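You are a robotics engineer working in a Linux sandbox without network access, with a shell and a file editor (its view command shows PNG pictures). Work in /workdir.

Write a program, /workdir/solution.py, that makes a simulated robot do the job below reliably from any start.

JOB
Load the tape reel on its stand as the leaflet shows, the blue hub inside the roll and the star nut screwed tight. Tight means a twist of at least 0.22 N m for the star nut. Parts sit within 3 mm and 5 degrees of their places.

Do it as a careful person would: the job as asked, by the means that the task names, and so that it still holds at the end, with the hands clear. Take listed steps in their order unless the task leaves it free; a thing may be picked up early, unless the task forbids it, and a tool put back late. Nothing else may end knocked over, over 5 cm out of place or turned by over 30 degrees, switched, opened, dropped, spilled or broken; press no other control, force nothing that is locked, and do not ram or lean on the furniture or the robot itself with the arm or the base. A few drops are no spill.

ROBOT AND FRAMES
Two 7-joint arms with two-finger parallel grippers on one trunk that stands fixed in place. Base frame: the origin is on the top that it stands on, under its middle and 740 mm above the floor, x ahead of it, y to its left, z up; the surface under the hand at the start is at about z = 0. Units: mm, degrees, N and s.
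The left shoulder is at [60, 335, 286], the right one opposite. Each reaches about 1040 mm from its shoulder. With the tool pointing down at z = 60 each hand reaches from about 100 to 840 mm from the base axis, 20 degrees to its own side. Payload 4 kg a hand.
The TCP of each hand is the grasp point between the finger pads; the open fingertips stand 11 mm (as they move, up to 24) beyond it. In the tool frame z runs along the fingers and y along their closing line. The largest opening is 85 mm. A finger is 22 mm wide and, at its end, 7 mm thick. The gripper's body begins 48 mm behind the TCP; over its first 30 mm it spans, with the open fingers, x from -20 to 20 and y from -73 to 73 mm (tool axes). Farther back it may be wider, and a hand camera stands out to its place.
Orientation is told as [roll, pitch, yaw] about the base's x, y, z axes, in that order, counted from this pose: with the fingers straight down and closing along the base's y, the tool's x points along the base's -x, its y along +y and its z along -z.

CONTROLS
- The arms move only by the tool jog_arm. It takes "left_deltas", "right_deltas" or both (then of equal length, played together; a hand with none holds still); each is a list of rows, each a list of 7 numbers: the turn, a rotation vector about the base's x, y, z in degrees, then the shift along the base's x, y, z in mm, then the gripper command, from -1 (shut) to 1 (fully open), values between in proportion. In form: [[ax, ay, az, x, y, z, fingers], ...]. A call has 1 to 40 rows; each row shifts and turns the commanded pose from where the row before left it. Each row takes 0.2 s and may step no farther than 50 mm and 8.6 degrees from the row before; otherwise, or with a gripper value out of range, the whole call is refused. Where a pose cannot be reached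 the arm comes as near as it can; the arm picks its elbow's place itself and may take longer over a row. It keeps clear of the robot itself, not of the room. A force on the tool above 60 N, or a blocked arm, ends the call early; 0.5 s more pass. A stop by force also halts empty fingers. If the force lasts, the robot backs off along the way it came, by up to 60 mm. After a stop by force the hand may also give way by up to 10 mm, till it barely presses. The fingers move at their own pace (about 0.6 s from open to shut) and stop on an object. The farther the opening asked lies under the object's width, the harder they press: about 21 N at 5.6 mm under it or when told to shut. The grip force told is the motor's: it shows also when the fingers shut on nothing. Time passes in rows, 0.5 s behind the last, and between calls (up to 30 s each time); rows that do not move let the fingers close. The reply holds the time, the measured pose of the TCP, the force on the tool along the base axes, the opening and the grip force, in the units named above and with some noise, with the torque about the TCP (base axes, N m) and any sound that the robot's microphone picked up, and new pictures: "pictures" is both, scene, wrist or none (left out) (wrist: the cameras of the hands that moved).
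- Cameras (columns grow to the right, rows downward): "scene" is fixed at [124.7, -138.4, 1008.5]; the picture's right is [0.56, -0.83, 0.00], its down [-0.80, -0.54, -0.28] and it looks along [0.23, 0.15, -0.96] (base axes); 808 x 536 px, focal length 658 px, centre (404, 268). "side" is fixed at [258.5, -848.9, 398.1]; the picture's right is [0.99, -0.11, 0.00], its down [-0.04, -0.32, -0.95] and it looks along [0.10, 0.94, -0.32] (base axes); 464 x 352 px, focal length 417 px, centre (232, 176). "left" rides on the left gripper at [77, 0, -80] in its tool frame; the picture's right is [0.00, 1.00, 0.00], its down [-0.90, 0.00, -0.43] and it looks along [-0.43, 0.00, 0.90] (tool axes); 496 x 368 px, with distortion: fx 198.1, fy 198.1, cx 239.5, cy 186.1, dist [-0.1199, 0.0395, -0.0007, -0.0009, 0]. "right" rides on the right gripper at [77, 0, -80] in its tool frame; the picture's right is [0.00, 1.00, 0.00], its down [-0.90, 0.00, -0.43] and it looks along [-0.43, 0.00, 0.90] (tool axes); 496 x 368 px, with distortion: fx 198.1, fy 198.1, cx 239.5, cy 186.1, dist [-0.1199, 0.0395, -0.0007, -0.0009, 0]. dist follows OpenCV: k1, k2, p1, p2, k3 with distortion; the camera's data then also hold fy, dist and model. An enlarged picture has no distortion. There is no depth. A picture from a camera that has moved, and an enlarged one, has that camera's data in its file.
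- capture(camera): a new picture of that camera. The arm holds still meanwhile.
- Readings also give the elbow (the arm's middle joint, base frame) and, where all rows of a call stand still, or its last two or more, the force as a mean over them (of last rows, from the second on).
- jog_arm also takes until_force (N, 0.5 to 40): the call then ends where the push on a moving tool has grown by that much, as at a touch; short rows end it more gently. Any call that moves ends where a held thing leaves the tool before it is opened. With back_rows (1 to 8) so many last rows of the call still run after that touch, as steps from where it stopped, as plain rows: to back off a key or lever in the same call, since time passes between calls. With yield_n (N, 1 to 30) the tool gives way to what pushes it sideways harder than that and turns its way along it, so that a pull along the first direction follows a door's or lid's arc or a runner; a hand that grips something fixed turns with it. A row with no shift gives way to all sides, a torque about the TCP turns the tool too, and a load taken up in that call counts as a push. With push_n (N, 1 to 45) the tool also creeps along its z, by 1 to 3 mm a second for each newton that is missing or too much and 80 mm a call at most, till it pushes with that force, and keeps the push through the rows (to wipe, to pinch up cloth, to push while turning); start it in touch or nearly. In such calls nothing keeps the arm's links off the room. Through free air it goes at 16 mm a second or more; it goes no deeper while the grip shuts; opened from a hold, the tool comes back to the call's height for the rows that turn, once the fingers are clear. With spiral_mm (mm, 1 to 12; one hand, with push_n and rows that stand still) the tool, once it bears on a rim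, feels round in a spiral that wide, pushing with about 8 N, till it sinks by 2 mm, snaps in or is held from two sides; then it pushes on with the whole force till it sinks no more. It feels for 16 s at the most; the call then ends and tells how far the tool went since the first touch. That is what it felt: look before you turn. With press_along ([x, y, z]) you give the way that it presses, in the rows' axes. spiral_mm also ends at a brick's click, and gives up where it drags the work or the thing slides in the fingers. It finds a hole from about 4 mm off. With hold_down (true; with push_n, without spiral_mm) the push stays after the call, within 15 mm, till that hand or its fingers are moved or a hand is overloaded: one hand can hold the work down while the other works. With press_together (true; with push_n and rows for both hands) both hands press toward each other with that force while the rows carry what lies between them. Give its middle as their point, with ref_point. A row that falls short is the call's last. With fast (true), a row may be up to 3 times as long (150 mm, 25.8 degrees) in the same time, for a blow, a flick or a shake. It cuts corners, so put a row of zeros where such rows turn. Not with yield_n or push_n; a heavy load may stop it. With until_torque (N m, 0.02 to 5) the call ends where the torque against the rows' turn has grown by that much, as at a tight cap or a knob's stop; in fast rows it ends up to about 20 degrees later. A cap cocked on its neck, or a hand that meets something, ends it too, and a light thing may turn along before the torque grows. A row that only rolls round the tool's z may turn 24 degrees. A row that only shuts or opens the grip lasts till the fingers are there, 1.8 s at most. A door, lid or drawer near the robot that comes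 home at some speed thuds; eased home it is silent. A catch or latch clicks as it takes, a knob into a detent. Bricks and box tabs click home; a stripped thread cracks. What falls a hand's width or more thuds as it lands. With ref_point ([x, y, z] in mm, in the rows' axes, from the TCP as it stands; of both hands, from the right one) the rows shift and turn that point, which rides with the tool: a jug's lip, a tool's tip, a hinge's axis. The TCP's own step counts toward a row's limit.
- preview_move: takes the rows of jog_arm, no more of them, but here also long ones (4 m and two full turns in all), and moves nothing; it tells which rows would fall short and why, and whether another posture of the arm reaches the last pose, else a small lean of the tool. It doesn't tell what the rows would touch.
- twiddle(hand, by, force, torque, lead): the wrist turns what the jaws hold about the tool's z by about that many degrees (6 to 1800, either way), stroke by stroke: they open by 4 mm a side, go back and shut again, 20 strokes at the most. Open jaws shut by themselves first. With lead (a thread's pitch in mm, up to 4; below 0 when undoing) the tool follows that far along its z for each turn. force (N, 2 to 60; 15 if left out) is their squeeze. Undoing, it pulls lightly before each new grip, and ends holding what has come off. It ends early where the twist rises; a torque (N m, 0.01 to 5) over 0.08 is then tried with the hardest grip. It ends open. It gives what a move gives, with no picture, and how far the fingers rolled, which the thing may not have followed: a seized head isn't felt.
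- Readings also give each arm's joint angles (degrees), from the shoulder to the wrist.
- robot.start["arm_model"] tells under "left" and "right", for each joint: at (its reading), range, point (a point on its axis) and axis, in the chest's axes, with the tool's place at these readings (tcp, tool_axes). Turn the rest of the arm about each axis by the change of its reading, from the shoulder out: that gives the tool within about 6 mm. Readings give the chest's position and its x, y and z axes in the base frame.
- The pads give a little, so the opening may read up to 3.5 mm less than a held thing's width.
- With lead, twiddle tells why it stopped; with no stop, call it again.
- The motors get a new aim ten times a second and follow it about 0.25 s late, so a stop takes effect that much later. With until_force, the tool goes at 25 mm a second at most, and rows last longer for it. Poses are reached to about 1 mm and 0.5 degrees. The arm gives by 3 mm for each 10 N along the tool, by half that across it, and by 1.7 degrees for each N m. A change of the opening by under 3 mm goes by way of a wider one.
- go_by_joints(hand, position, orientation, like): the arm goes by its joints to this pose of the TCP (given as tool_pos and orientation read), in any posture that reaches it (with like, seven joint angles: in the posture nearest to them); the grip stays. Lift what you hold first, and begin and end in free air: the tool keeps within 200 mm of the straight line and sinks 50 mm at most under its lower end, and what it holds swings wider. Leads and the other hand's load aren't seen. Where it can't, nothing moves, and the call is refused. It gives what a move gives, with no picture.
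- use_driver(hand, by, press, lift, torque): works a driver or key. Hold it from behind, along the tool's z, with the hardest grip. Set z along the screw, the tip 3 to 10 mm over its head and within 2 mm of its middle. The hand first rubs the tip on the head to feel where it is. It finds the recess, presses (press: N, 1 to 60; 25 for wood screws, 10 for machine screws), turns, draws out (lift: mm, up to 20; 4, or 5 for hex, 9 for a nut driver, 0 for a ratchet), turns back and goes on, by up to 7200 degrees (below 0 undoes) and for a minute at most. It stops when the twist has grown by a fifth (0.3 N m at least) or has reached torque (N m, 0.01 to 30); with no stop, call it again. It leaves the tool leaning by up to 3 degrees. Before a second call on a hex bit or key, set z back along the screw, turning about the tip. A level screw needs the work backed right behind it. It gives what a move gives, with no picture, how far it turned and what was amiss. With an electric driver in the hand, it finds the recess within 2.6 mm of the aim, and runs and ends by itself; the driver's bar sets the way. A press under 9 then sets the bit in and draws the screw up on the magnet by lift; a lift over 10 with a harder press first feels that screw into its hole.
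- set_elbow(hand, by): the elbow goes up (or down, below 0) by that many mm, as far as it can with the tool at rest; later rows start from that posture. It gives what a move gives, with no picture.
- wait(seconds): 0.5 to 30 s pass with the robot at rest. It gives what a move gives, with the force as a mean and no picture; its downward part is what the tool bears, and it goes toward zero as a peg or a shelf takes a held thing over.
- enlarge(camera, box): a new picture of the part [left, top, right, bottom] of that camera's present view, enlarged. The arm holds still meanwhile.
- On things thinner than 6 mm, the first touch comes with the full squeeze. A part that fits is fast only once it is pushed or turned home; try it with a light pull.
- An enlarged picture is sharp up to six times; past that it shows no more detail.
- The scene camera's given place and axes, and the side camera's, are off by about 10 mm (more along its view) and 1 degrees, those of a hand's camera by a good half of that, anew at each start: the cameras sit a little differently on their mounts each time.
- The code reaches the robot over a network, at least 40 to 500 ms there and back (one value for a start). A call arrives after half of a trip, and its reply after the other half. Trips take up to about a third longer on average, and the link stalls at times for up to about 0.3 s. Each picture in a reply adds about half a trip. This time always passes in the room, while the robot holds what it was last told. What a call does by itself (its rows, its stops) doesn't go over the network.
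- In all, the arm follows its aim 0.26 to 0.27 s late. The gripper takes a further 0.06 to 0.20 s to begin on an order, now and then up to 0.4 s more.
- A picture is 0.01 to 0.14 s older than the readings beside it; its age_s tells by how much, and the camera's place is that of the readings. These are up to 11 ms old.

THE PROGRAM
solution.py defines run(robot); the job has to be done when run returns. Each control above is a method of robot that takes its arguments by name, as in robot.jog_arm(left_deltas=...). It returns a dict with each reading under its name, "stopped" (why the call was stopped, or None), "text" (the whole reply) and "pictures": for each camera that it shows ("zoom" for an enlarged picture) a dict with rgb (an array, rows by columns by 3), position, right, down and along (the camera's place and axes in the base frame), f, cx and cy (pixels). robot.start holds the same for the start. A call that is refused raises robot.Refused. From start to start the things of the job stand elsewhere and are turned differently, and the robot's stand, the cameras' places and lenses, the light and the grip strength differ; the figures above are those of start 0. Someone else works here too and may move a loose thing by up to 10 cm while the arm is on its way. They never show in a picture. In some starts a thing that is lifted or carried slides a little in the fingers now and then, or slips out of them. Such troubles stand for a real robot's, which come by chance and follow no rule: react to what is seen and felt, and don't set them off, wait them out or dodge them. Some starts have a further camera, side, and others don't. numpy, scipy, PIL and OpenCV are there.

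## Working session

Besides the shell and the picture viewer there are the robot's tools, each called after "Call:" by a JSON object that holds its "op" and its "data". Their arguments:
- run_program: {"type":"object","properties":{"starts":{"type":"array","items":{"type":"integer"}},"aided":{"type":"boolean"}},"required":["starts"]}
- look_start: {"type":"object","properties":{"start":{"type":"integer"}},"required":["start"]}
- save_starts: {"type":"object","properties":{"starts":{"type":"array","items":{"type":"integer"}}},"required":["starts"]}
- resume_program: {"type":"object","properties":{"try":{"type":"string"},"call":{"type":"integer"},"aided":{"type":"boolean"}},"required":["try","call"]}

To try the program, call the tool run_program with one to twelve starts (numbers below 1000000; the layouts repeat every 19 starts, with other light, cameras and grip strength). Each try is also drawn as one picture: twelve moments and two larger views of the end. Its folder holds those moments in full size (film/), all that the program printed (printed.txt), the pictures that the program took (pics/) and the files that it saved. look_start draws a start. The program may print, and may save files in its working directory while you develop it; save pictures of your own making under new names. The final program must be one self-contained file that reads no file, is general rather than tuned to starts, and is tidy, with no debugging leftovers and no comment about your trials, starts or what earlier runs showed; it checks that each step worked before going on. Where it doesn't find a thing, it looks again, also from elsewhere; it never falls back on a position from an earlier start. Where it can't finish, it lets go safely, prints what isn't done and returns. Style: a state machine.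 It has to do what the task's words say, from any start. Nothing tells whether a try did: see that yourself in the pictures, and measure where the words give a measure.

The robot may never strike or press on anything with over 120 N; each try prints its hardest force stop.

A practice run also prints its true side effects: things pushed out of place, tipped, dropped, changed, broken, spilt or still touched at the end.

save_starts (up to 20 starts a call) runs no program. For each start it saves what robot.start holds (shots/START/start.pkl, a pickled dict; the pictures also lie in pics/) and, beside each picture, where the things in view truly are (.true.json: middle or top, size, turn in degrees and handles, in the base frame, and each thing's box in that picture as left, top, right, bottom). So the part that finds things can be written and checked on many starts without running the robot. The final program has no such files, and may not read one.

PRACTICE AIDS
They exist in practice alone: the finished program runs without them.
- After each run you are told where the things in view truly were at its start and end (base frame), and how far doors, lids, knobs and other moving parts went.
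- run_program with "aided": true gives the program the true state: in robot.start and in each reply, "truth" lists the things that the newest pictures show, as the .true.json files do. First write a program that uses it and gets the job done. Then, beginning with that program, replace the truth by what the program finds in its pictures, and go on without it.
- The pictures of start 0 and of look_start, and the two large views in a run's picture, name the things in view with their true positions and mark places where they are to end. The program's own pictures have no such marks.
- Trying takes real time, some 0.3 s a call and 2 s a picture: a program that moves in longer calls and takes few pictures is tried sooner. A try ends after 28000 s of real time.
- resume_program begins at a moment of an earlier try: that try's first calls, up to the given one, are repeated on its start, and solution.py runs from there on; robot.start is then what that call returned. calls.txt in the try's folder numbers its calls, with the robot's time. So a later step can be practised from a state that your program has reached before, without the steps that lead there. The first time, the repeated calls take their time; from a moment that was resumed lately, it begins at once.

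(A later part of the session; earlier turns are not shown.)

```bash
cd /workdir; cat w/p1.py
```

```text
"""Load the tape reel on its stand and tighten the star nut.

Lengths are in mm, angles in degrees and forces in N, all in the base frame unless told otherwise.
A part's pose is [x, y, z, tilt about x, tilt about y, yaw] of the middle of its underside.
"""
import copy
from dataclasses import dataclass
from enum import Enum, auto

import cv2
import numpy as np
from scipy.optimize import least_squares
from scipy.spatial.transform import Rotation

# --------------------------------------------------------------------- the work

PLATE_HALF, PLATE_TOP = (60.0, 45.0), 12.0      # the stand's plate
SOCKET_HALF, SOCKET_Z = (49.0, 34.0), 14.6      # the sockets of its four screws
SPINDLE_RADIUS, SPINDLE_TOP = 6.0, 100.5
SHOULDER_RADIUS, SHOULDER_TOP = 20.0, 30.0
THREAD_PITCH = 1.75
TIGHT = 0.35                                    # N m, well over the 0.22 asked for
LOBE_CIRCLE, LOBE_RADIUS = 17.5, 6.5            # the star nut's lobes
WINDOW_CIRCLE, WINDOW_RADIUS = 46.0, 11.2       # the white flange's windows
LEAFLET_TOP = 265.0


@dataclass(frozen=True)
class Part:
    name: str
    colour: str
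    face: tuple        # inner radius, outer radius and height of its main face
    radius: float
    height: float
    rims: tuple        # radius, height and number of points (few, if faint) of each circle seen from above
    width: float       # opening of the fingers that hold it
    tip: float         # height of the fingertips over its underside
    entry: float       # height of its underside where it meets what guides it
    seat: float        # height of its underside on the stand

    @property
    def bore(self):
        return min(rim[0] for rim in self.rims)

    def posts(self, xy, z):
        """Its face and its boss as upright cylinders: (xy, radius, top)."""
        return [(xy, self.radius, z + self.face[2]), (xy, self.width / 2, z + self.height)]


CORK = Part("cork ring", "cork", (9, 22, 10), 24, 10, ((24, 10, 72), (6.2, 9.7, 40)), 48, 2.5, 100.5, 30)
GREY = Part("grey flange", "pale", (22, 63, 3), 66, 16,
            ((65.8, 3.3, 72), (14.6, 15.2, 18), (6.3, 15.6, 48)), 30, 5.5, 100.5, 40)
ROLL = Part("tape roll", "red", (43, 54, 20), 56, 20,
            ((56, 19.2, 72), (41, 20.3, 72), (37.9, 20.3, 72)), 53, 5.0, 47, 43)
HUB = Part("blue hub", "blue", (17, 35, 20), 37.5, 34,
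           ((37.2, 20.5, 72), (15, 33.5, 24), (6.1, 34, 40)), 30, 22.5, 87, 43)
WHITE = Part("white flange", "pale", (59, 64, 3), 66, 16,
             ((66, 3.5, 72), (22, 15.7, 24), (15.1, 16.2, 72)), 44, 5.5, 77, 63)
COLLAR = Part("thrust collar", "pale", (9, 20, 12), 22, 12, ((21.75, 11.9, 72), (6.55, 11.8, 40)), 44, 2.5, 100.5, 79)
NUT = Part("star nut", "neutral", (8, 18, 20), 24, 22, ((6.35, 21.1, 40),), 43, 8.0, 100.5, 91)
ORDER = (CORK, GREY, ROLL, HUB, WHITE, COLLAR, NUT)
STARS = (WHITE, NUT)                                    # these look alike only every 60 degrees
FOOT = {CORK: 0.8, ROLL: 1.3, HUB: 3.5, COLLAR: 0.8}    # height of the lower edge of the outer wall


def unit(angle):
    a = np.radians(angle)
    return np.stack([np.cos(a), np.sin(a)], -1)


def azimuth(v):
    return float(np.degrees(np.arctan2(v[1], v[0])))


def at(xy, z):
    xy = np.asarray(xy, float)[..., :2]
    return np.concatenate([xy, np.broadcast_to(np.asarray(z, float), xy.shape[:-1])[..., None]], -1)


def norm(v):
    return float(np.linalg.norm(v))


def apart(a, b):
    """The level distance between places."""
    return np.linalg.norm(np.asarray(a, float)[..., :2] - np.asarray(b, float)[..., :2], axis=-1)


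def turn(rotvec):
    return Rotation.from_rotvec(rotvec, degrees=True).as_matrix()


def hand_axes(yaw, lean=0.0, roll=0.0):
    """The hand's own frame: z runs up the fingers, y along their closing line, -x to the camera."""
    return Rotation.from_euler("xyz", [roll, lean, yaw], degrees=True).as_matrix()


def fingertips(gap):
    """How far the fingertips stand beyond the TCP at this opening."""
    return float(np.interp(gap, (0, 18, 30, 48, 60, 72, 85), (24, 24.3, 23.7, 21.5, 19, 15.6, 11)))


# ----------------------------------------------------------------------- vision

CAMERA_PLACE = np.array([-77.0, 0.0, 80.0])     # in the hand's frame
CAMERA_AXES = np.array([[0.0, 0.902, 0.432], [1.0, 0.0, 0.0], [0.0, 0.432, -0.902]])


class Camera:
    """Where a picture was taken from; a hand's camera also has a mount error and fingers in view."""

    def __init__(self, picture, mount=np.zeros(6), gap=None):
        self.given = (np.array(picture["position"], float),
                      np.stack([picture["right"], picture["down"], picture["along"]], 1))
        self.f = float(picture["f"])
        self.centre = np.array([picture["cx"], picture["cy"]]) - 0.5
        self.size = np.array(picture["rgb"].shape[1::-1])
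        self.dist = picture.get("dist")
        self.gap = gap
        self.posts = []                 # upright cylinders that may hide something: (xy, radius, top)
        self.hand = self.given[1] @ CAMERA_AXES.T
        self.tcp = self.given[0] - self.hand @ CAMERA_PLACE
        self.remount(mount)

    def remount(self, mount):
        """Correct the given camera by a shift and a turn in its own axes."""
        position, axes = self.given
        self.position = position + axes @ mount[:3]
        self.axes = axes @ turn(mount[3:])

    def from_hand(self):
        """The same, with all places told in the hand's frame."""
        other = copy.copy(self)
        other.position, other.axes = (self.position - self.tcp) @ self.hand, self.hand.T @ self.axes
        other.shows = lambda points: self.shows(self.tcp + points @ self.hand.T)
        return other

    def project(self, points):
        local = (np.asarray(points, float) - self.position) @ self.axes
        s = np.clip(local[..., :2] / np.maximum(local[..., 2:], 1e-3), -3, 3)
        if self.dist is not None:
            k1, k2, p1, p2, k3 = self.dist
            x, y = s[..., 0], s[..., 1]
            r2 = x * x + y * y
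            gain = 1 + r2 * (k1 + r2 * (k2 + r2 * k3))
            s = np.stack([x * gain + 2 * p1 * x * y + p2 * (r2 + 2 * x * x),
                          y * gain + 2 * p2 * x * y + p1 * (r2 + 2 * y * y)], -1)
        return self.centre + self.f * s

    def shows(self, points):
        """Which points lie in the picture, and not behind the hand's fingers or a post."""
        pixels = self.project(points)
        seen = np.all((pixels > 1) & (pixels < self.size - 2), -1)
        if self.gap is not None:
            eye = (self.position - self.tcp) @ self.hand
            rays = (points - self.position) @ self.hand
            for x in (-12.0, 0.0, 12.0):
                share = np.minimum((x - eye[0]) / np.maximum(rays[..., 0], 1e-3), 1)
                p = eye + share[..., None] * rays
                beside = (np.abs(p[..., 1]) > self.gap / 2 - 1.5) & (p[..., 2] > -fingertips(self.gap) - 2)
                seen &= ~((p[..., 0] > -12.5) & (beside | (p[..., 2] > 35)))
        for xy, radius, top in self.posts:
            rays = self.position - points
            nearest = np.sum((xy[:2] - points[..., :2]) * rays[..., :2], -1) / apart(rays, (0, 0)) ** 2
            share = np.clip(nearest, 0, np.maximum(top - points[..., 2], 0) / rays[..., 2])
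            seen &= (apart(points + share[..., None] * rays, xy) > radius + 1.5) | (points[..., 2] > top)
        return seen

    def scale(self, point):
        """Pixels for each mm at that point."""
        return self.f / max((np.asarray(point) - self.position) @ self.axes[:, 2], 1.0)


class View(Camera):
    """A picture with its camera. Its tint is log(blue/red), log(blue/green) and log(brightness),
    each less that of the table."""

    def __init__(self, picture, mount=np.zeros(6), gap=None):
        super().__init__(picture, mount, gap)
        soft = cv2.GaussianBlur(picture["rgb"].astype(np.float32), (0, 0), 0.8) + 8
        red, green, blue = cv2.split(np.log(soft))
        tint = cv2.merge([blue - red, blue - green, np.log(soft.mean(2))])
        bluish = (tint[..., 0] > 0.22) & (tint[..., 1] > 0.03) & (tint[..., 1] < 0.3) & (tint[..., 2] > 4)
        table = np.median(tint[bluish], 0) if bluish.mean() > 0.02 else (0.41, 0.15, 5.0)
        self.tint = tint - np.float32(table)
        self.picture = picture  # dev

    def blank(self, points, radius):
        """Leave out what lies in and behind balls round these points."""
        for point in points:
            if self.scale(point) * radius < self.size[1] / 2:
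                middle = tuple(int(x) for x in self.project(point))
                cv2.circle(self.tint, middle, int(radius * self.scale(point)), (np.nan,) * 3, -1)

    def sample(self, pixels):
        """The tint at a 2-D array of pixels."""
        return cv2.remap(self.tint, pixels.astype(np.float32), None, cv2.INTER_LINEAR, borderMode=cv2.BORDER_REPLICATE)

    def colours(self, points):
        """For each colour class, which of the points (a 2-D array of them) show it."""
        u, v, light = np.moveaxis(self.sample(self.project(points)), -1, 0)
        neutral = (u < -0.21) & (u > -0.72) & (v > -0.36) & (v < 0.02)
        classes = {"table": (u >= -0.21) & (v < 0.12) & (v > -0.13) & (light > -0.75),
                   "blue": (u > -0.05) & (v >= 0.12),
                   "red": (u <= -0.65) & (v > -0.24),
                   "cork": (u <= -0.72) & (v <= -0.3),
                   "neutral": neutral | ((light < -0.75) & (u < 0) & (u > -0.72)),
                   "pale": neutral & (light > -0.45),
                   "dark": light < -0.38,
                   "any": np.isfinite(light)}
        seen = self.shows(points)
        return {name: (mask & seen).astype(np.float32) for name, mask in classes.items()}


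def ground_grid(centre, half, pitch):
    steps = pitch * np.arange(-np.ceil(half / pitch), np.ceil(half / pitch) + 1)
    return np.stack(np.meshgrid(centre[0] + steps, centre[1] + steps, indexing="ij"), -1)


def spread(image, kernel):
    """The mean of an image under a kernel, at every place."""
    return cv2.filter2D(image, -1, (kernel / kernel.sum()).astype(np.float32), borderType=cv2.BORDER_CONSTANT)


def ring_mean(image, inner, outer, pitch):
    r = apart(ground_grid((0, 0), outer, pitch), (0, 0))
    return spread(image, (r >= inner) & (r <= outer))


def peak(score):
    return np.unravel_index(score.argmax(), score.shape)


def find_part(view, part, centre, half):
    """Places within half of centre where the part's colour lies in its shape, best first: (score, xy)."""
    pitch = 2.0 if part.radius < 30 or half < 200 else 3.0
    grid = ground_grid(centre, half + part.radius + 20, pitch)
    colours = view.colours(at(grid, part.face[2]))

    def share(colour, inner, outer):
        return ring_mean(colours[colour], inner, outer, pitch) / np.maximum(ring_mean(colours["any"], inner, outer, pitch), 0.75)

    fill = share(part.colour, *part.face[:2])
    around = share("table", part.radius + 5, part.radius + 16)
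    score = fill + 0.3 * around - 0.5 * share(part.colour, part.radius + 2, part.radius + 9)
    valid = (fill > 0.55) & (around > 0.3)
    if part in (GREY, WHITE):
        windows = share("table", WINDOW_CIRCLE - 6, WINDOW_CIRCLE + 6)
        valid &= (windows < 0.12) & (fill > 0.75) if part is GREY else (windows > 0.15) & (windows < 0.6)
        valid &= share(part.colour, 24, 32) > 0.6
    if part in (COLLAR, NUT):
        dark = np.minimum(share("dark", 11, 22), 0.3)
        score -= dark if part is COLLAR else 0.3 - dark
        valid &= (around > 0.5) & (share("table", 13, 17) < 0.2)
    score[~valid | (apart(grid, centre) > half)] = 0
    matches = []
    while score.max() > 0.6 and len(matches) < 8:
        matches.append((float(score.max()), grid[peak(score)]))
        score[apart(grid, matches[-1][1]) < part.radius + 15] = 0
    return matches


def outline(part, pose, eye):
    """Points on the edges of a part that show from eye, and their outward normals, in its own frame."""
    eye = pose_axes(pose).T @ (eye - pose[:3])
    pieces = []

    def arc(centre, radius, angles, near, far):
        out = unit(angles)
        xy = np.asarray(centre) + radius * out
        pieces.append(np.c_[at(xy, np.where(np.sum((eye[:2] - xy) * out, 1) > 0, near, far)), at(out, 0)])

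    for radius, z, count in part.rims:
        arc((0, 0), radius, np.arange(count) * 360 / count, z, z)
    if part in FOOT:
        angles = np.arange(0, 360, 5.0)
        wall_seen = (unit(angles) @ eye[:2] - part.radius) / norm(eye) * part.face[2]
        arc((0, 0), part.radius, angles[wall_seen > 2.0], FOOT[part], FOOT[part])
    for angle in range(0, 360, 60):
        if part is NUT:
            arc(LOBE_CIRCLE * unit(angle), LOBE_RADIUS, angle + np.arange(-60, 61, 10.0), 9.0, 19.5)
        if part is WHITE:
            arc(WINDOW_CIRCLE * unit(angle), WINDOW_RADIUS, np.arange(0, 360, 20.0), 3.0, 3.0)
    return np.hsplit(np.vstack(pieces), 2)


def level_pose(xy, z=0.0):
    return np.r_[xy[:2], z, 0.0, 0.0, 0.0]


def is_tilted(pose):
    return bool(np.any(pose[3:5]))


def slopes(pose, yaw):
    """How far a part's axis leans as a hand at that yaw would, and how far it leans along the closing line."""
    x, y, z = hand_axes(yaw).T @ pose_axes(pose)[:, 2]
    return float(np.degrees(np.arctan2(x, z))), float(np.degrees(np.arcsin(y)))


def pose_axes(pose):
    pose = np.asarray(pose)
    return turn(pose[..., 3:6] * (1, 1, 0)) @ turn(pose[..., 3:6] * (0, 0, 1))


def placed(points, pose):
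    """Points of a part at one pose, or at each of several."""
    return points @ np.swapaxes(pose_axes(pose), -1, -2) + np.asarray(pose)[..., None, :3]


def contrast(view, part, poses, width, stride=1):
    """How much of the part's outline has a change of tint across it, for each of the poses."""
    points, normals = (rows[::stride] for rows in outline(part, poses[len(poses) // 2], view.position))
    outer, inner = (view.sample(view.project(placed(points + side * normals, poses))) for side in (width, -width))
    seen = view.shows(placed(points, poses))
    change = np.minimum(np.linalg.norm(outer - inner, axis=-1) / 0.25, 1)
    return np.sum(change * seen, 1) / np.maximum(seen.sum(1), 0.6 * len(points))


def find_edges(view, points, normals, reach):
    """The strongest edge within reach (mm) across each point: its pixel, normal and validity."""
    pixels = view.project(points)
    along = view.project(points + 0.1 * np.cross((0, 0, 1), normals)) - pixels
    along /= np.linalg.norm(along, axis=1, keepdims=True) + 1e-9
    across = along[:, ::-1] * (1, -1)
    span = max(reach * view.scale(points.mean(0)), 2.0)
    steps = np.linspace(-span - 1, span + 1, 2 * int(2 * span + 2) + 1)
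    line = pixels[:, None] + steps[None, :, None] * across[:, None]
    profile = sum(view.sample(line + side * along[:, None]) for side in (-1.5, 0, 1.5)) / 3
    strength = np.linalg.norm(profile[:, 2:] - profile[:, :-2], axis=2)
    left, mid, right = strength[:, :-2], strength[:, 1:-1], strength[:, 2:]
    peaks = np.where((mid >= left) & (mid > right), mid, 0) * np.exp(-0.5 * (steps[2:-2] / span) ** 2)
    rows, best = np.arange(len(points)), peaks.argmax(1)
    a, b, c = left[rows, best], mid[rows, best], right[rows, best]
    shift = steps[best + 2] + (steps[1] - steps[0]) * np.clip(0.5 * (a - c) / (a - 2 * b + c - 1e-9), -1, 1)
    return pixels + shift[:, None] * across, across, peaks[rows, best] > 0.015


def fit_outline(view, part, pose, slack, reaches=(2.5, 1.5, 1.2)):
    """Move a part's outline onto the picture's edges.

    slack tells how far each number of the pose may stray (0: not at all).
    Returns the pose and the share of the outline that lies on an edge.
    """
    start, pose, slack = np.array(pose, float), np.array(pose, float), np.array(slack, float)
    free = slack > 0
    share = 0.0
    for reach in reaches:
        local, normals = outline(part, pose, view.position)
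        points = placed(local, pose)
        scale = view.scale(points.mean(0))
        seen = view.shows(points)
        pixels, across, found = find_edges(view, points, normals @ pose_axes(pose).T, reach)
        use = seen & found
        if use.sum() < 15:
            return start, 0.0

        def misfit(values):
            pose[free] = values
            gaps = np.sum((view.project(placed(local[use], pose)) - pixels[use]) * across[use], 1)
            return np.r_[gaps / scale, 0.3 * (values - start[free]) / slack[free]]

        result = least_squares(misfit, pose[free], loss="cauchy", f_scale=max(reach / 4, 0.5 / scale), max_nfev=15)
        gaps = misfit(result.x)[:use.sum()]
        share = np.sum(np.abs(gaps) < max(0.65, 0.8 / scale)) / max(seen.sum(), 0.6 * len(seen))
    return pose, float(share)


def match_outline(view, part, pose, changes, slack):
    """Try a pose with all combinations of the changes to its six numbers, and refine the likeliest."""
    poses = pose + np.stack(np.meshgrid(*changes, indexing="ij"), -1).reshape(-1, 6)
    score = contrast(view, part, poses, 1.0)
    fits = [fit_outline(view, part, pose, slack)]
    for _ in range(3):
        best = poses[score.argmax()]
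        fits.append(fit_outline(view, part, best, slack))
        score[np.linalg.norm((poses - best) / (3, 3, 5, 9, 9, 12), axis=1) < 1] = 0
    return max(fits, key=lambda fit: fit[1])


def leeway(part, guess):
    """The slack for refining a guess; a level one stays level and keeps its height."""
    return 9, 9, *np.multiply((4, 6, 6), is_tilted(guess)), 20 * (part in STARS)


def locate(view, part, guess):
    """The pose of a part that lies near a guess, and how well it fits."""
    near = np.arange(-9, 9.1, 1.5)
    changes = (near, near, 0, 0, 0, np.arange(0, 60, 7.5) if part in STARS else 0)
    return match_outline(view, part, guess, changes, leeway(part, guess))


def likeliest(view, part, poses):
    """Of many poses, a few unlike ones at which the picture has the part's colour and outline, best first."""
    ring = at(np.mean(part.face[:2]) * unit(np.arange(0, 360, 20)), part.face[2])
    colours = view.colours(placed(ring, poses))
    poses = poses[colours[part.colour].sum(1) > 0.4 * np.maximum(colours["any"].sum(1), 9)]
    if part in STARS:
        poses = np.vstack([poses + (0, 0, 0, 0, 0, yaw) for yaw in range(0, 60, 15)])
    score = np.zeros(len(poses))
    tiles = np.floor(poses[:, :2] / 30) @ (1, 1000)
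    for tile in np.unique(tiles):
        score[tiles == tile] = contrast(view, part, poses[tiles == tile], 2.2, 3)
    fits = []
    while len(fits) < 25 and score.any():
        best = poses[score.argmax()]
        fits.append(fit_outline(view, part, best, leeway(part, best), (4.0, 2.5, 1.5, 1.2)))
        score[np.linalg.norm((poses - best)[:, :5] / (6, 6, 6, 10, 10), axis=1) < 1] = 0
    chosen = []
    for pose, share in sorted(fits, key=lambda fit: is_tilted(fit[0]) * 0.08 - fit[1]):
        if share > 0.5 and all(norm((pose - other)[:5]) > 6 for other in chosen):
            chosen.append(pose)
    return chosen[:3]


def locate_on_spindle(view, part, seat):
    """The pose of a level part that is on the spindle at or over its seat, and how well it fits."""
    heights = np.arange(0, SPINDLE_TOP + 2 - part.seat, 1.5)
    changes = (0, 0, heights, 0, 0, np.arange(0, 60, 7.5) if part in STARS else 0)
    return match_outline(view, part, seat, changes, (0.3, 0.3, 5, 0, 0, 20 * (part in STARS)))


def in_sight(view, part, pose):
    """The share of a part's outline that nothing known hides."""
    return float(view.shows(placed(outline(part, pose, view.position)[0], pose)).mean())


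def find_stand(view, centre, half, yaws=range(0, 180, 6)):
    """The likeliest place of the stand's plate, a pale rectangle on the table: (x, y, yaw, quality)."""
    pitch = 3.0
    grid = ground_grid(centre, half + 90, pitch)
    colours = view.colours(at(grid, PLATE_TOP))
    offsets = ground_grid((0, 0), 90, pitch)
    best = (0, 0, 0, 0)
    for yaw in yaws:
        beyond = np.max(np.abs(offsets @ unit([yaw, yaw + 90]).T) - PLATE_HALF, -1)
        rim = spread(colours["pale"], (beyond < -2) & (beyond > -16))
        corners = spread(colours["pale"], (beyond < -2) & (apart(offsets, (0, 0)) > 58))
        around = spread(colours["table"], (beyond > 3) & (beyond < 14))
        score = np.minimum(rim, corners) * (0.3 + 0.7 * around)
        if score.max() > best[3]:
            best = (*grid[peak(score)], yaw, score.max())
    return np.array(best)


def socket_points(stand):
    corners = np.array([(1, 1), (1, -1), (-1, -1), (-1, 1)]) * SOCKET_HALF
    return at(stand[:2] + corners @ unit([stand[2], stand[2] + 90]), SOCKET_Z)


def find_sockets(view, stand, reach):
    """The pixels of the dark sockets within reach of where the stand's screws should be, by their index."""
    found = {}
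    pitch = 0.25
    for index, point in enumerate(socket_points(stand)):
        grid = at(ground_grid(point, 13, pitch), SOCKET_Z)
        light = view.sample(view.project(grid))[..., 2]
        depth = ring_mean(light, 2.8, 4.0, pitch) - ring_mean(light, 0, 2.0, pitch)
        depth[apart(grid, point) > reach] = 0
        if depth.max() < 0.2 or not view.shows(point):
            continue
        middle, level = grid[peak(depth)], np.exp(light)
        for _ in range(3):
            r = apart(grid, middle)
            floor, head = np.median(level[r < 1.2]), np.percentile(level[(r > 2.8) & (r < 3.8)], 30)
            weight = np.clip((head - level) / max(head - floor, 1e-3) - 0.3, 0, 0.4) * (r < 3.3) + 1e-9
            middle = np.tensordot(weight, grid, 2) / weight.sum()
        found[index] = view.project(middle)
    return found


def calibrate(views, stand):
    """The hand camera's mount and the stand's place that best explain the sockets in some pictures.

    Each fit tells better where to look for the sockets. Returns the last one with its typical misfit in mm.
    """
    spreads = np.array([6, 6, 6, 0.7, 0.7, 0.7])

    def misfit(values, sightings):
        points = socket_points(values[6:])
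        gaps = [np.zeros(2)]
        for view, sockets in sightings:
            view.remount(values[:6])
            gaps += [(view.project(points[i]) - pixel) / view.scale(points[i]) for i, pixel in sockets.items()]
        return np.r_[np.ravel(gaps), 0.08 * values[:6] / spreads]

    values = np.r_[np.zeros(6), stand[:3]]
    for count, reach in ((2, 7.5), (len(views), 7.5), (len(views), 3.5)):
        sightings = []
        for view in views[:count]:
            view.remount(values[:6])
            guess = values[6:] if reach < 5 else find_stand(view, values[6:], 30, values[8] + np.arange(-4, 5, 2))
            sightings.append((view, find_sockets(view, guess, reach)))
        for loss in ("soft_l1", "cauchy"):
            values = least_squares(misfit, values, loss=loss, f_scale=0.25, args=(sightings,)).x
    gaps = np.abs(misfit(values, sightings)[:-6])
    return values[:6], values[6:], float(np.percentile(gaps, 80)) if len(gaps) > 28 else np.inf
```

```bash
cd /workdir; cat w/p2.py
```

```text
# ----------------------------------------------------------------------- motion

UPPER_ARM, FOREARM, WRIST_TO_TCP = 420.8, 314.4, 309.5
WRIST_RANGE = (268.0, 690.0)                    # level distance from the shoulder
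SHUT, OPEN = 0.0, 85.0
PARK_Z, TRAVEL_Z, LOOK_Z = 390.0, 320.0, 145.0


class Trouble(Exception):
    """A step did not work out; resume is the state to go on with, where that is plain."""

    def __init__(self, text, resume=None):
        super().__init__(text)
        self.resume = resume


class Arm:
    """One arm with its gripper and camera.

    The wrist can't turn through the yaw that puts the camera toward the shoulder, so yaws are
    kept between the arm's heading and the heading plus 360 degrees. The lean is a turn about the
    closing line that points the fingers toward the camera's side.
    """

    def __init__(self, robot, side):
        self.robot, self.side = robot, side
        self.sign = 1 if side == "left" else -1
        self.shoulder = np.array([60.0, 333.0 * self.sign, 286.0])
        self.mount = np.zeros(6)
        self.bias = np.zeros(3)         # from the tool's readings to the camera's
        self.spindle = None             # where this arm's camera puts it
        self.opening = OPEN
        self.read(robot.start, trust=1.0)

    def read(self, reply, trust=0.3):
        """Take in the readings, and draw the believed commanded pose toward the measured one."""
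        def get(name):
            return np.array(reply[f"{self.side}_{name}"], float)

        self.position, self.force, self.torque = get("tool_pos") + self.bias, get("contact_force"), get("ft_torque")
        roll, lean, yaw = get("orientation")
        self.axes = hand_axes(yaw, lean, roll)
        self.gap, self.elbow = float(get("finger_gap")), get("elbow")
        self.stopped = reply.get("stopped")
        if trust == 1.0 or self.stopped:
            self.aim, self.aim_axes = self.position.copy(), self.axes.copy()
            self.yaw, self.lean = self.facing(self.position, yaw), float(lean)
        else:
            self.aim = self.aim + trust * (self.position - self.aim)
            slip = Rotation.from_matrix(self.axes @ self.aim_axes.T).as_rotvec(degrees=True)
            self.aim_axes = turn(trust * slip) @ self.aim_axes
        return reply

    def heading(self, xy):
        return azimuth(np.asarray(xy)[:2] - self.shoulder[:2])

    def facing(self, xy, yaw):
        """The same yaw, counted within the wrist's range at that place."""
        return self.heading(xy) + (yaw - self.heading(xy)) % 360

    def easy_yaw(self, xy, margin=70.0):
        """The yaw nearest to the present one that is within margin of the wrist's middle there."""
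        middle = self.heading(xy) + 180
        return float(np.clip(self.yaw, middle - margin, middle + margin))

    def reaches(self, xy, yaw, lean):
        wrist = np.asarray(xy)[..., :2] + WRIST_TO_TCP * np.sin(np.radians(lean)) * unit(yaw)
        radius = apart(wrist, self.shoulder)
        return (radius >= WRIST_RANGE[0]) & (radius <= WRIST_RANGE[1])

    def best_lean(self, xy, yaw, wanted):
        """The lean nearest to the wanted one with which the hand gets to a place, or None."""
        leans = sorted(range(-40, 57, 2), key=lambda lean: abs(lean - wanted))
        return next((float(lean) for lean in leans if self.reaches(xy, yaw, lean)), None)

    def limbs(self):
        """Points along the arm, from its foot to the hand."""
        joints = [at(self.shoulder, 0), self.shoulder, self.elbow, self.position + self.axes[:, 2] * WRIST_TO_TCP, self.position]
        return np.vstack([np.linspace(a, b, 14) for a, b in zip(joints, joints[1:])])

    def posture(self, position, yaw):
        """Joint angles for an upright hand, with the elbow straight over the line to the wrist."""
        wrist = position + (0, 0, WRIST_TO_TCP) - self.shoulder
        span = norm(wrist)

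        def angle(a, b, opposite):
            return np.degrees(np.arccos(np.clip((a * a + b * b - opposite ** 2) / (2 * a * b), -1, 1)))

        upper = np.degrees(np.arctan2(norm(wrist[:2]), wrist[2])) - angle(UPPER_ARM, span, FOREARM)
        elbow = 180 - angle(UPPER_ARM, FOREARM, span)
        heading = azimuth(wrist)
        return [-self.sign * heading, upper, 0.0, elbow, 0.0, 180 - upper - elbow,
                self.sign * (180 - (yaw - heading) % 360)]

    def jog(self, rows, trust=0.3, **options):
        rows = [[float(x) for x in row] + [self.opening / 42.5 - 1] for row in rows]
        return self.read(self.robot.jog_arm(**{f"{self.side}_deltas": rows}, **options), trust)

    def move(self, position, yaw=None, lean=None, step=30.0, feel=None, again=True):
        """Go straight to a pose. With feel (N), stop at a touch and return True if there was one."""
        position, origin = np.asarray(position, float), self.aim.copy()
        yaws = (self.yaw, self.yaw if yaw is None else yaw)
        leans = (self.lean, self.lean if lean is None else lean)
        swing = np.hypot(yaws[1] - yaws[0], leans[1] - leans[0])
        count = int(np.ceil(max(norm(position - origin) / step, swing / 7, 1)))
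        speeds = np.r_[0.3, 0.7, np.ones(count - 2), 0.7, 0.3, 0] if step >= 10 and count >= 3 else np.ones(count)
        shares = np.cumsum(speeds) / speeds.sum()
        for first in range(0, len(shares), 40):
            rows = []
            for share in shares[first:first + 40]:
                self.yaw, self.lean = np.interp(share, (0, 1), yaws), np.interp(share, (0, 1), leans)
                place, axes = origin + share * (position - origin), hand_axes(self.yaw, self.lean)
                rotvec = Rotation.from_matrix(axes @ self.aim_axes.T).as_rotvec(degrees=True)
                rows.append([*(rotvec * min(1, 8.5 / max(norm(rotvec), 1e-6))), *(place - self.aim)])
                self.aim, self.aim_axes = place, turn(rows[-1][:3]) @ self.aim_axes
            reply = self.jog(rows, **({"until_force": feel} if feel else {}))
            if self.stopped:
                log("stop", self.stopped, self.position, self.force, self.torque, self.gap)  # dev
                if feel:
                    return True
                raise Trouble(f"the {self.side} arm was stopped: {self.stopped}")
        back = (origin - position) / max(norm(origin - position), 1)
        if feel and self.force @ back > feel + 1:
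            log("bearing", self.position, self.force)  # dev
            return True
        if not feel and norm(self.force) > 15:
            log("pressing", self.position, self.force)  # dev
            self.jog([[0, 0, 0, *back * min(25, norm(origin - position))]], trust=1.0)
            raise Trouble(f"the {self.side} hand met something")
        if norm(self.position - position) > 10:
            log("short", position, reply["text"])  # dev
            if not again:
                self.read(reply, trust=1.0)
                raise Trouble(f"the {self.side} arm fell short of {position.round()}")
            self.read(self.robot.set_elbow(hand=self.side, by=200), trust=1.0)
            return self.move(position, yaws[1], leans[1], step, feel, again=False)
        return False

    def to_height(self, z, **options):
        return self.move(at(self.aim, z), **options)

    def settle(self, position, across=0.6, height=1.0, **options):
        """Go to a place and correct until the measured pose is that close to it."""
        touched = self.move(position, **options)
        for _ in range(4):
            error = position - self.position
            if touched or (norm(error[:2]) < across and abs(error[2]) < height):
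                break
            touched = self.move(self.aim + 0.75 * error, **options)
        return touched

    def circle_down(self, centre, radius, depth, feel):
        """Wind round an upright line while sinking slowly from a point on it, until a touch."""
        steps = np.arange(1, 33)
        path = centre + at(radius * np.minimum(steps / 4, 1)[:, None] * unit(45 * steps), -depth * steps / 32)
        shifts = np.diff(np.vstack([self.aim, path]), axis=0)
        self.aim = path[-1]
        self.jog(np.c_[np.zeros((32, 3)), shifts], until_force=feel)

    def swing_to(self, position, yaw):
        """Go through free air by the joints, which also sets the elbow upright."""
        try:
            reply = self.robot.go_by_joints(hand=self.side, position=position.tolist(),
                                            orientation=[0.0, 0.0, float((yaw + 180) % 360 - 180)],
                                            like=[float(q) for q in self.posture(position, yaw)])
        except self.robot.Refused:
            self.move(position, self.facing(position, yaw), 0.0)
            return
        self.read(reply, trust=1.0)
        if self.stopped or norm(self.position - position) > 10:
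            raise Trouble(f"the {self.side} arm didn't get to {position.round()}")

    def raise_elbow(self):
        """Bring the elbow back up if it has drifted sideways, where a wall may be."""
        if abs((self.elbow - self.shoulder)[:2] @ unit(self.heading(self.position) + 90)) > 70:
            log("elbow", self.elbow)  # dev
            self.read(self.robot.set_elbow(hand=self.side, by=200), trust=0.0)
            log("   ->", self.elbow)  # dev

    def grip(self, opening):
        self.opening = opening
        self.jog([[0] * 6], trust=0.0)

    def look(self):
        return View(self.robot.capture(camera=self.side)["pictures"][self.side], self.mount, self.gap)

    def look_closely(self, point, radius, posts=()):
        """An enlarged picture of what lies within radius of a point, perhaps behind some posts."""
        right, down, along = (self.axes @ CAMERA_AXES).T
        camera = Camera(dict(self.robot.start["pictures"][self.side], right=right, down=down, along=along,
                             position=self.position + self.axes @ CAMERA_PLACE), self.mount)
        half = np.clip(radius * camera.scale(point) / camera.size[1], 1 / 12, 0.49) * camera.size
        middle = np.clip(camera.project(point), half + 1, camera.size - half - 1)
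        box = [int(round(x)) for x in (*(middle - half), *(middle + half))]
        view = View(self.robot.enlarge(camera=self.side, box=box)["pictures"]["zoom"], self.mount, self.gap)
        view.posts = posts
        return view


def hand_points(opening):
    """Points on the outside of the fingers, the gripper and its camera, in the hand's frame."""
    tips = fingertips(opening)
    levels = [(11, opening / 2 + 7, -tips), (11, opening / 2 + 16, 22 - tips), (20, opening / 2 + 33, 44 - tips),
              (20, 73, 48), (40, 73, 80)]
    points = [(x * a, y * b, z) for x, y, z in levels for a in (-1, 1) for b in (-1, -0.5, 0, 0.5, 1)]
    return np.array(points + [(x, y, 71) for x in (-100, -84, -67, 55) for y in (-20, 0, 20)], float)


# -------------------------------------------------------------------- the table

def clearance(points, post):
    xy, radius, top = post
    return np.maximum(apart(points, xy) - radius, points[:, 2] - top).min()


class Table:
    """What is known of the table: the stand, the loose parts, the bare top and the tall things."""

    PITCH = 5.0
    GRID = ground_grid((450, 50), 650, PITCH)
    ROBOT_FEET = np.array([(0.0, 0.0), (60.0, 333.0), (60.0, -333.0)])

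    def __init__(self):
        self.stand = None
        self.loaded = []
        self.places = {}
        self.bare = np.zeros(self.GRID.shape[:2], bool)
        self.to_tall = np.full(self.GRID.shape[:2], 500.0)

    def chart(self, view):
        """Learn the bare top and the distance to large things, such as the leaflet, from an overview."""
        def disc(radius):
            return (apart(ground_grid((0, 0), radius, self.PITCH), (0, 0)) <= radius).astype(np.uint8)

        colours = view.colours(at(self.GRID, 0))
        self.bare |= colours["table"] > 0
        things = np.uint8(colours["neutral"] + colours["red"] + colours["cork"] + colours["blue"] > 0)
        tall = cv2.morphologyEx(cv2.morphologyEx(things, cv2.MORPH_CLOSE, disc(10)), cv2.MORPH_OPEN, disc(80))
        outside, inside = (cv2.distanceTransform(mask, cv2.DIST_L2, 5) for mask in (1 - tall, tall))
        self.to_tall = np.minimum(self.PITCH * (outside - inside), 500)

    def read_map(self, image, xy):
        index = np.round((np.asarray(xy)[..., :2] - self.GRID[0, 0]) / self.PITCH).astype(int)
        index = np.clip(index, 0, len(image) - 1)
        return image[index[..., 0], index[..., 1]]

    def sightings(self, view, part, centre, half):
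        """Where a picture seems to show the part, leaving out the robot and the other things."""
        for score, xy in find_part(view, part, centre, half):
            on_other = any(apart(xy, place) < other.radius for other, place in self.places.items()
                           if other.radius > part.radius + 5)
            if (not on_other and apart(xy, self.stand) > 62 and xy[0] > 0
                    and apart(xy, self.ROBOT_FEET).min() > 80 and self.read_map(self.to_tall, xy) > -10):
                yield score, xy

    def note(self, view, centre, half, drift=140):
        """Take the places of loose parts from a picture: new ones, and those within drift of the known."""
        for part in sorted(set(ORDER) - set(self.loaded), key=lambda part: (-part.radius, part.name)):
            for score, xy in self.sightings(view, part, centre, half):
                if score > 1.15 and apart(xy, self.places.get(part, xy)) <= drift:
                    self.places[part] = xy
                    break

    def is_taken(self, part, pose):
        """Whether a part of like colour is known to lie at that pose, so that a fit there has mistaken it."""
        others = {other: at(place, 0) for other, place in self.places.items() if other is not part}
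        others.update({other: at(self.stand, other.seat) for other in self.loaded})
        return any(norm(pose[:3] - place) < 10 for other, place in others.items() if other.colour == part.colour)

    def stack_radius(self):
        return max(radius for _, radius, _ in self.stack())

    def stack(self):
        """The spindle and what sits on it, as upright cylinders: (xy, radius, top)."""
        return ([(self.stand, SPINDLE_RADIUS, SPINDLE_TOP), (self.stand, SHOULDER_RADIUS, SHOULDER_TOP)]
                + [post for part in self.loaded for post in part.posts(self.stand, part.seat)])

    def loose(self, but):
        return [post for part, place in self.places.items() if part is not but for post in part.posts(place, 0)]

    def posts(self, but):
        """The stand, its load and the loose parts but one, as upright cylinders."""
        return [(self.stand, norm(PLATE_HALF), SOCKET_Z)] + self.stack() + self.loose(but)

    def resting_poses(self, part, centre, half):
        """The ways in which the part can come to rest on the table and the other things near a place."""
        pitch = 4.0
        offsets = ground_grid((0, 0), part.radius, pitch)
        grid = ground_grid(centre, half + offsets.max(), pitch)
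        plate = np.all(np.abs((grid - self.stand[:2]) @ unit([self.stand[2], self.stand[2] + 90]).T) < PLATE_HALF, -1)
        ground = np.max([plate * PLATE_TOP] + [(apart(grid, xy) < radius) * top
                                               for xy, radius, top in self.stack() + self.loose(part)], 0)
        windows = np.lib.stride_tricks.sliding_window_view(ground, offsets.shape[:2])
        places = grid[len(offsets) // 2:, len(offsets) // 2:][:len(windows), :len(windows)]
        poses = []
        for tilt in [(0, 0)] + [a * unit(b) for a in range(8, 57, 8) for b in np.arange(0, 360, 360 / (4 + a // 2))]:
            axis = turn((*tilt, 0))[:, 2]
            rise = -offsets @ axis[:2] / axis[2]
            radius = np.linalg.norm(at(offsets, rise), axis=-1)
            under = (radius <= part.radius) & (radius > part.bore + 1)
            z = (windows[..., under] - rise[under]).max(-1)
            poses.append(np.dstack([at(places, z), np.broadcast_to((*tilt, 0), (*z.shape, 3))]))
        poses = np.array(poses)
        return poses[poses[..., 2] < poses[..., 2].min(0) + 5]

    def crowding(self, points, but):
        """A cost that rises steeply as the points come near anything but that part."""
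        gaps = [clearance(points, post) for post in self.posts(but)]
        gaps.append(np.min(self.read_map(self.to_tall, points) + np.minimum(points[:, 2], LEAFLET_TOP) / 2) - 15)
        return float(np.sum(np.clip(20 - np.array(gaps), 0, 40) ** 3) / 250)

    def height_over(self, part, start, end, hand):
        """How high the part must be carried on a straight way; hand is the hand's points, told from the part."""
        way = np.linspace(start[:2], end[:2], 40)
        tops = [0.0]
        for xy, radius, top in self.posts(part):
            if apart(way, xy).min() < radius + part.radius + 6:
                tops.append(top)
            tops.extend(top - hand[apart(way[:, None] + hand[:, :2], xy).min(0) < radius + 8, 2])
        return 10.0 + max(tops)

    def way_costs(self, part, start, ends):
        """The lengths of the straight ways to some places; a stretch over other things counts many times."""
        way = np.linspace(np.broadcast_to(start[:2], ends.shape), ends, 24)
        over = np.any([apart(way, xy) < radius + part.radius for xy, radius, _ in self.posts(part)], 0)
        return apart(ends, start) * (1 + 6 * over.mean(0))

    def free_spots(self, part, room):
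        """Places on the bare top where the part has that much room all round."""
        spots = self.GRID[::2, ::2].reshape(-1, 2)
        fine = self.read_map(ring_mean(np.float32(self.bare), 0, part.radius + 15, self.PITCH), spots) > 0.7
        fine &= (self.read_map(self.to_tall, spots) > part.radius + 45) & (apart(spots, self.stand) < 400)
        fine &= self.read_map(cv2.dilate(np.uint8(self.bare), np.ones((5, 5))), spots) > 0
        for xy, radius, _ in self.posts(part):
            fine &= apart(spots, xy) > radius + part.radius + room
        return spots[fine]
```

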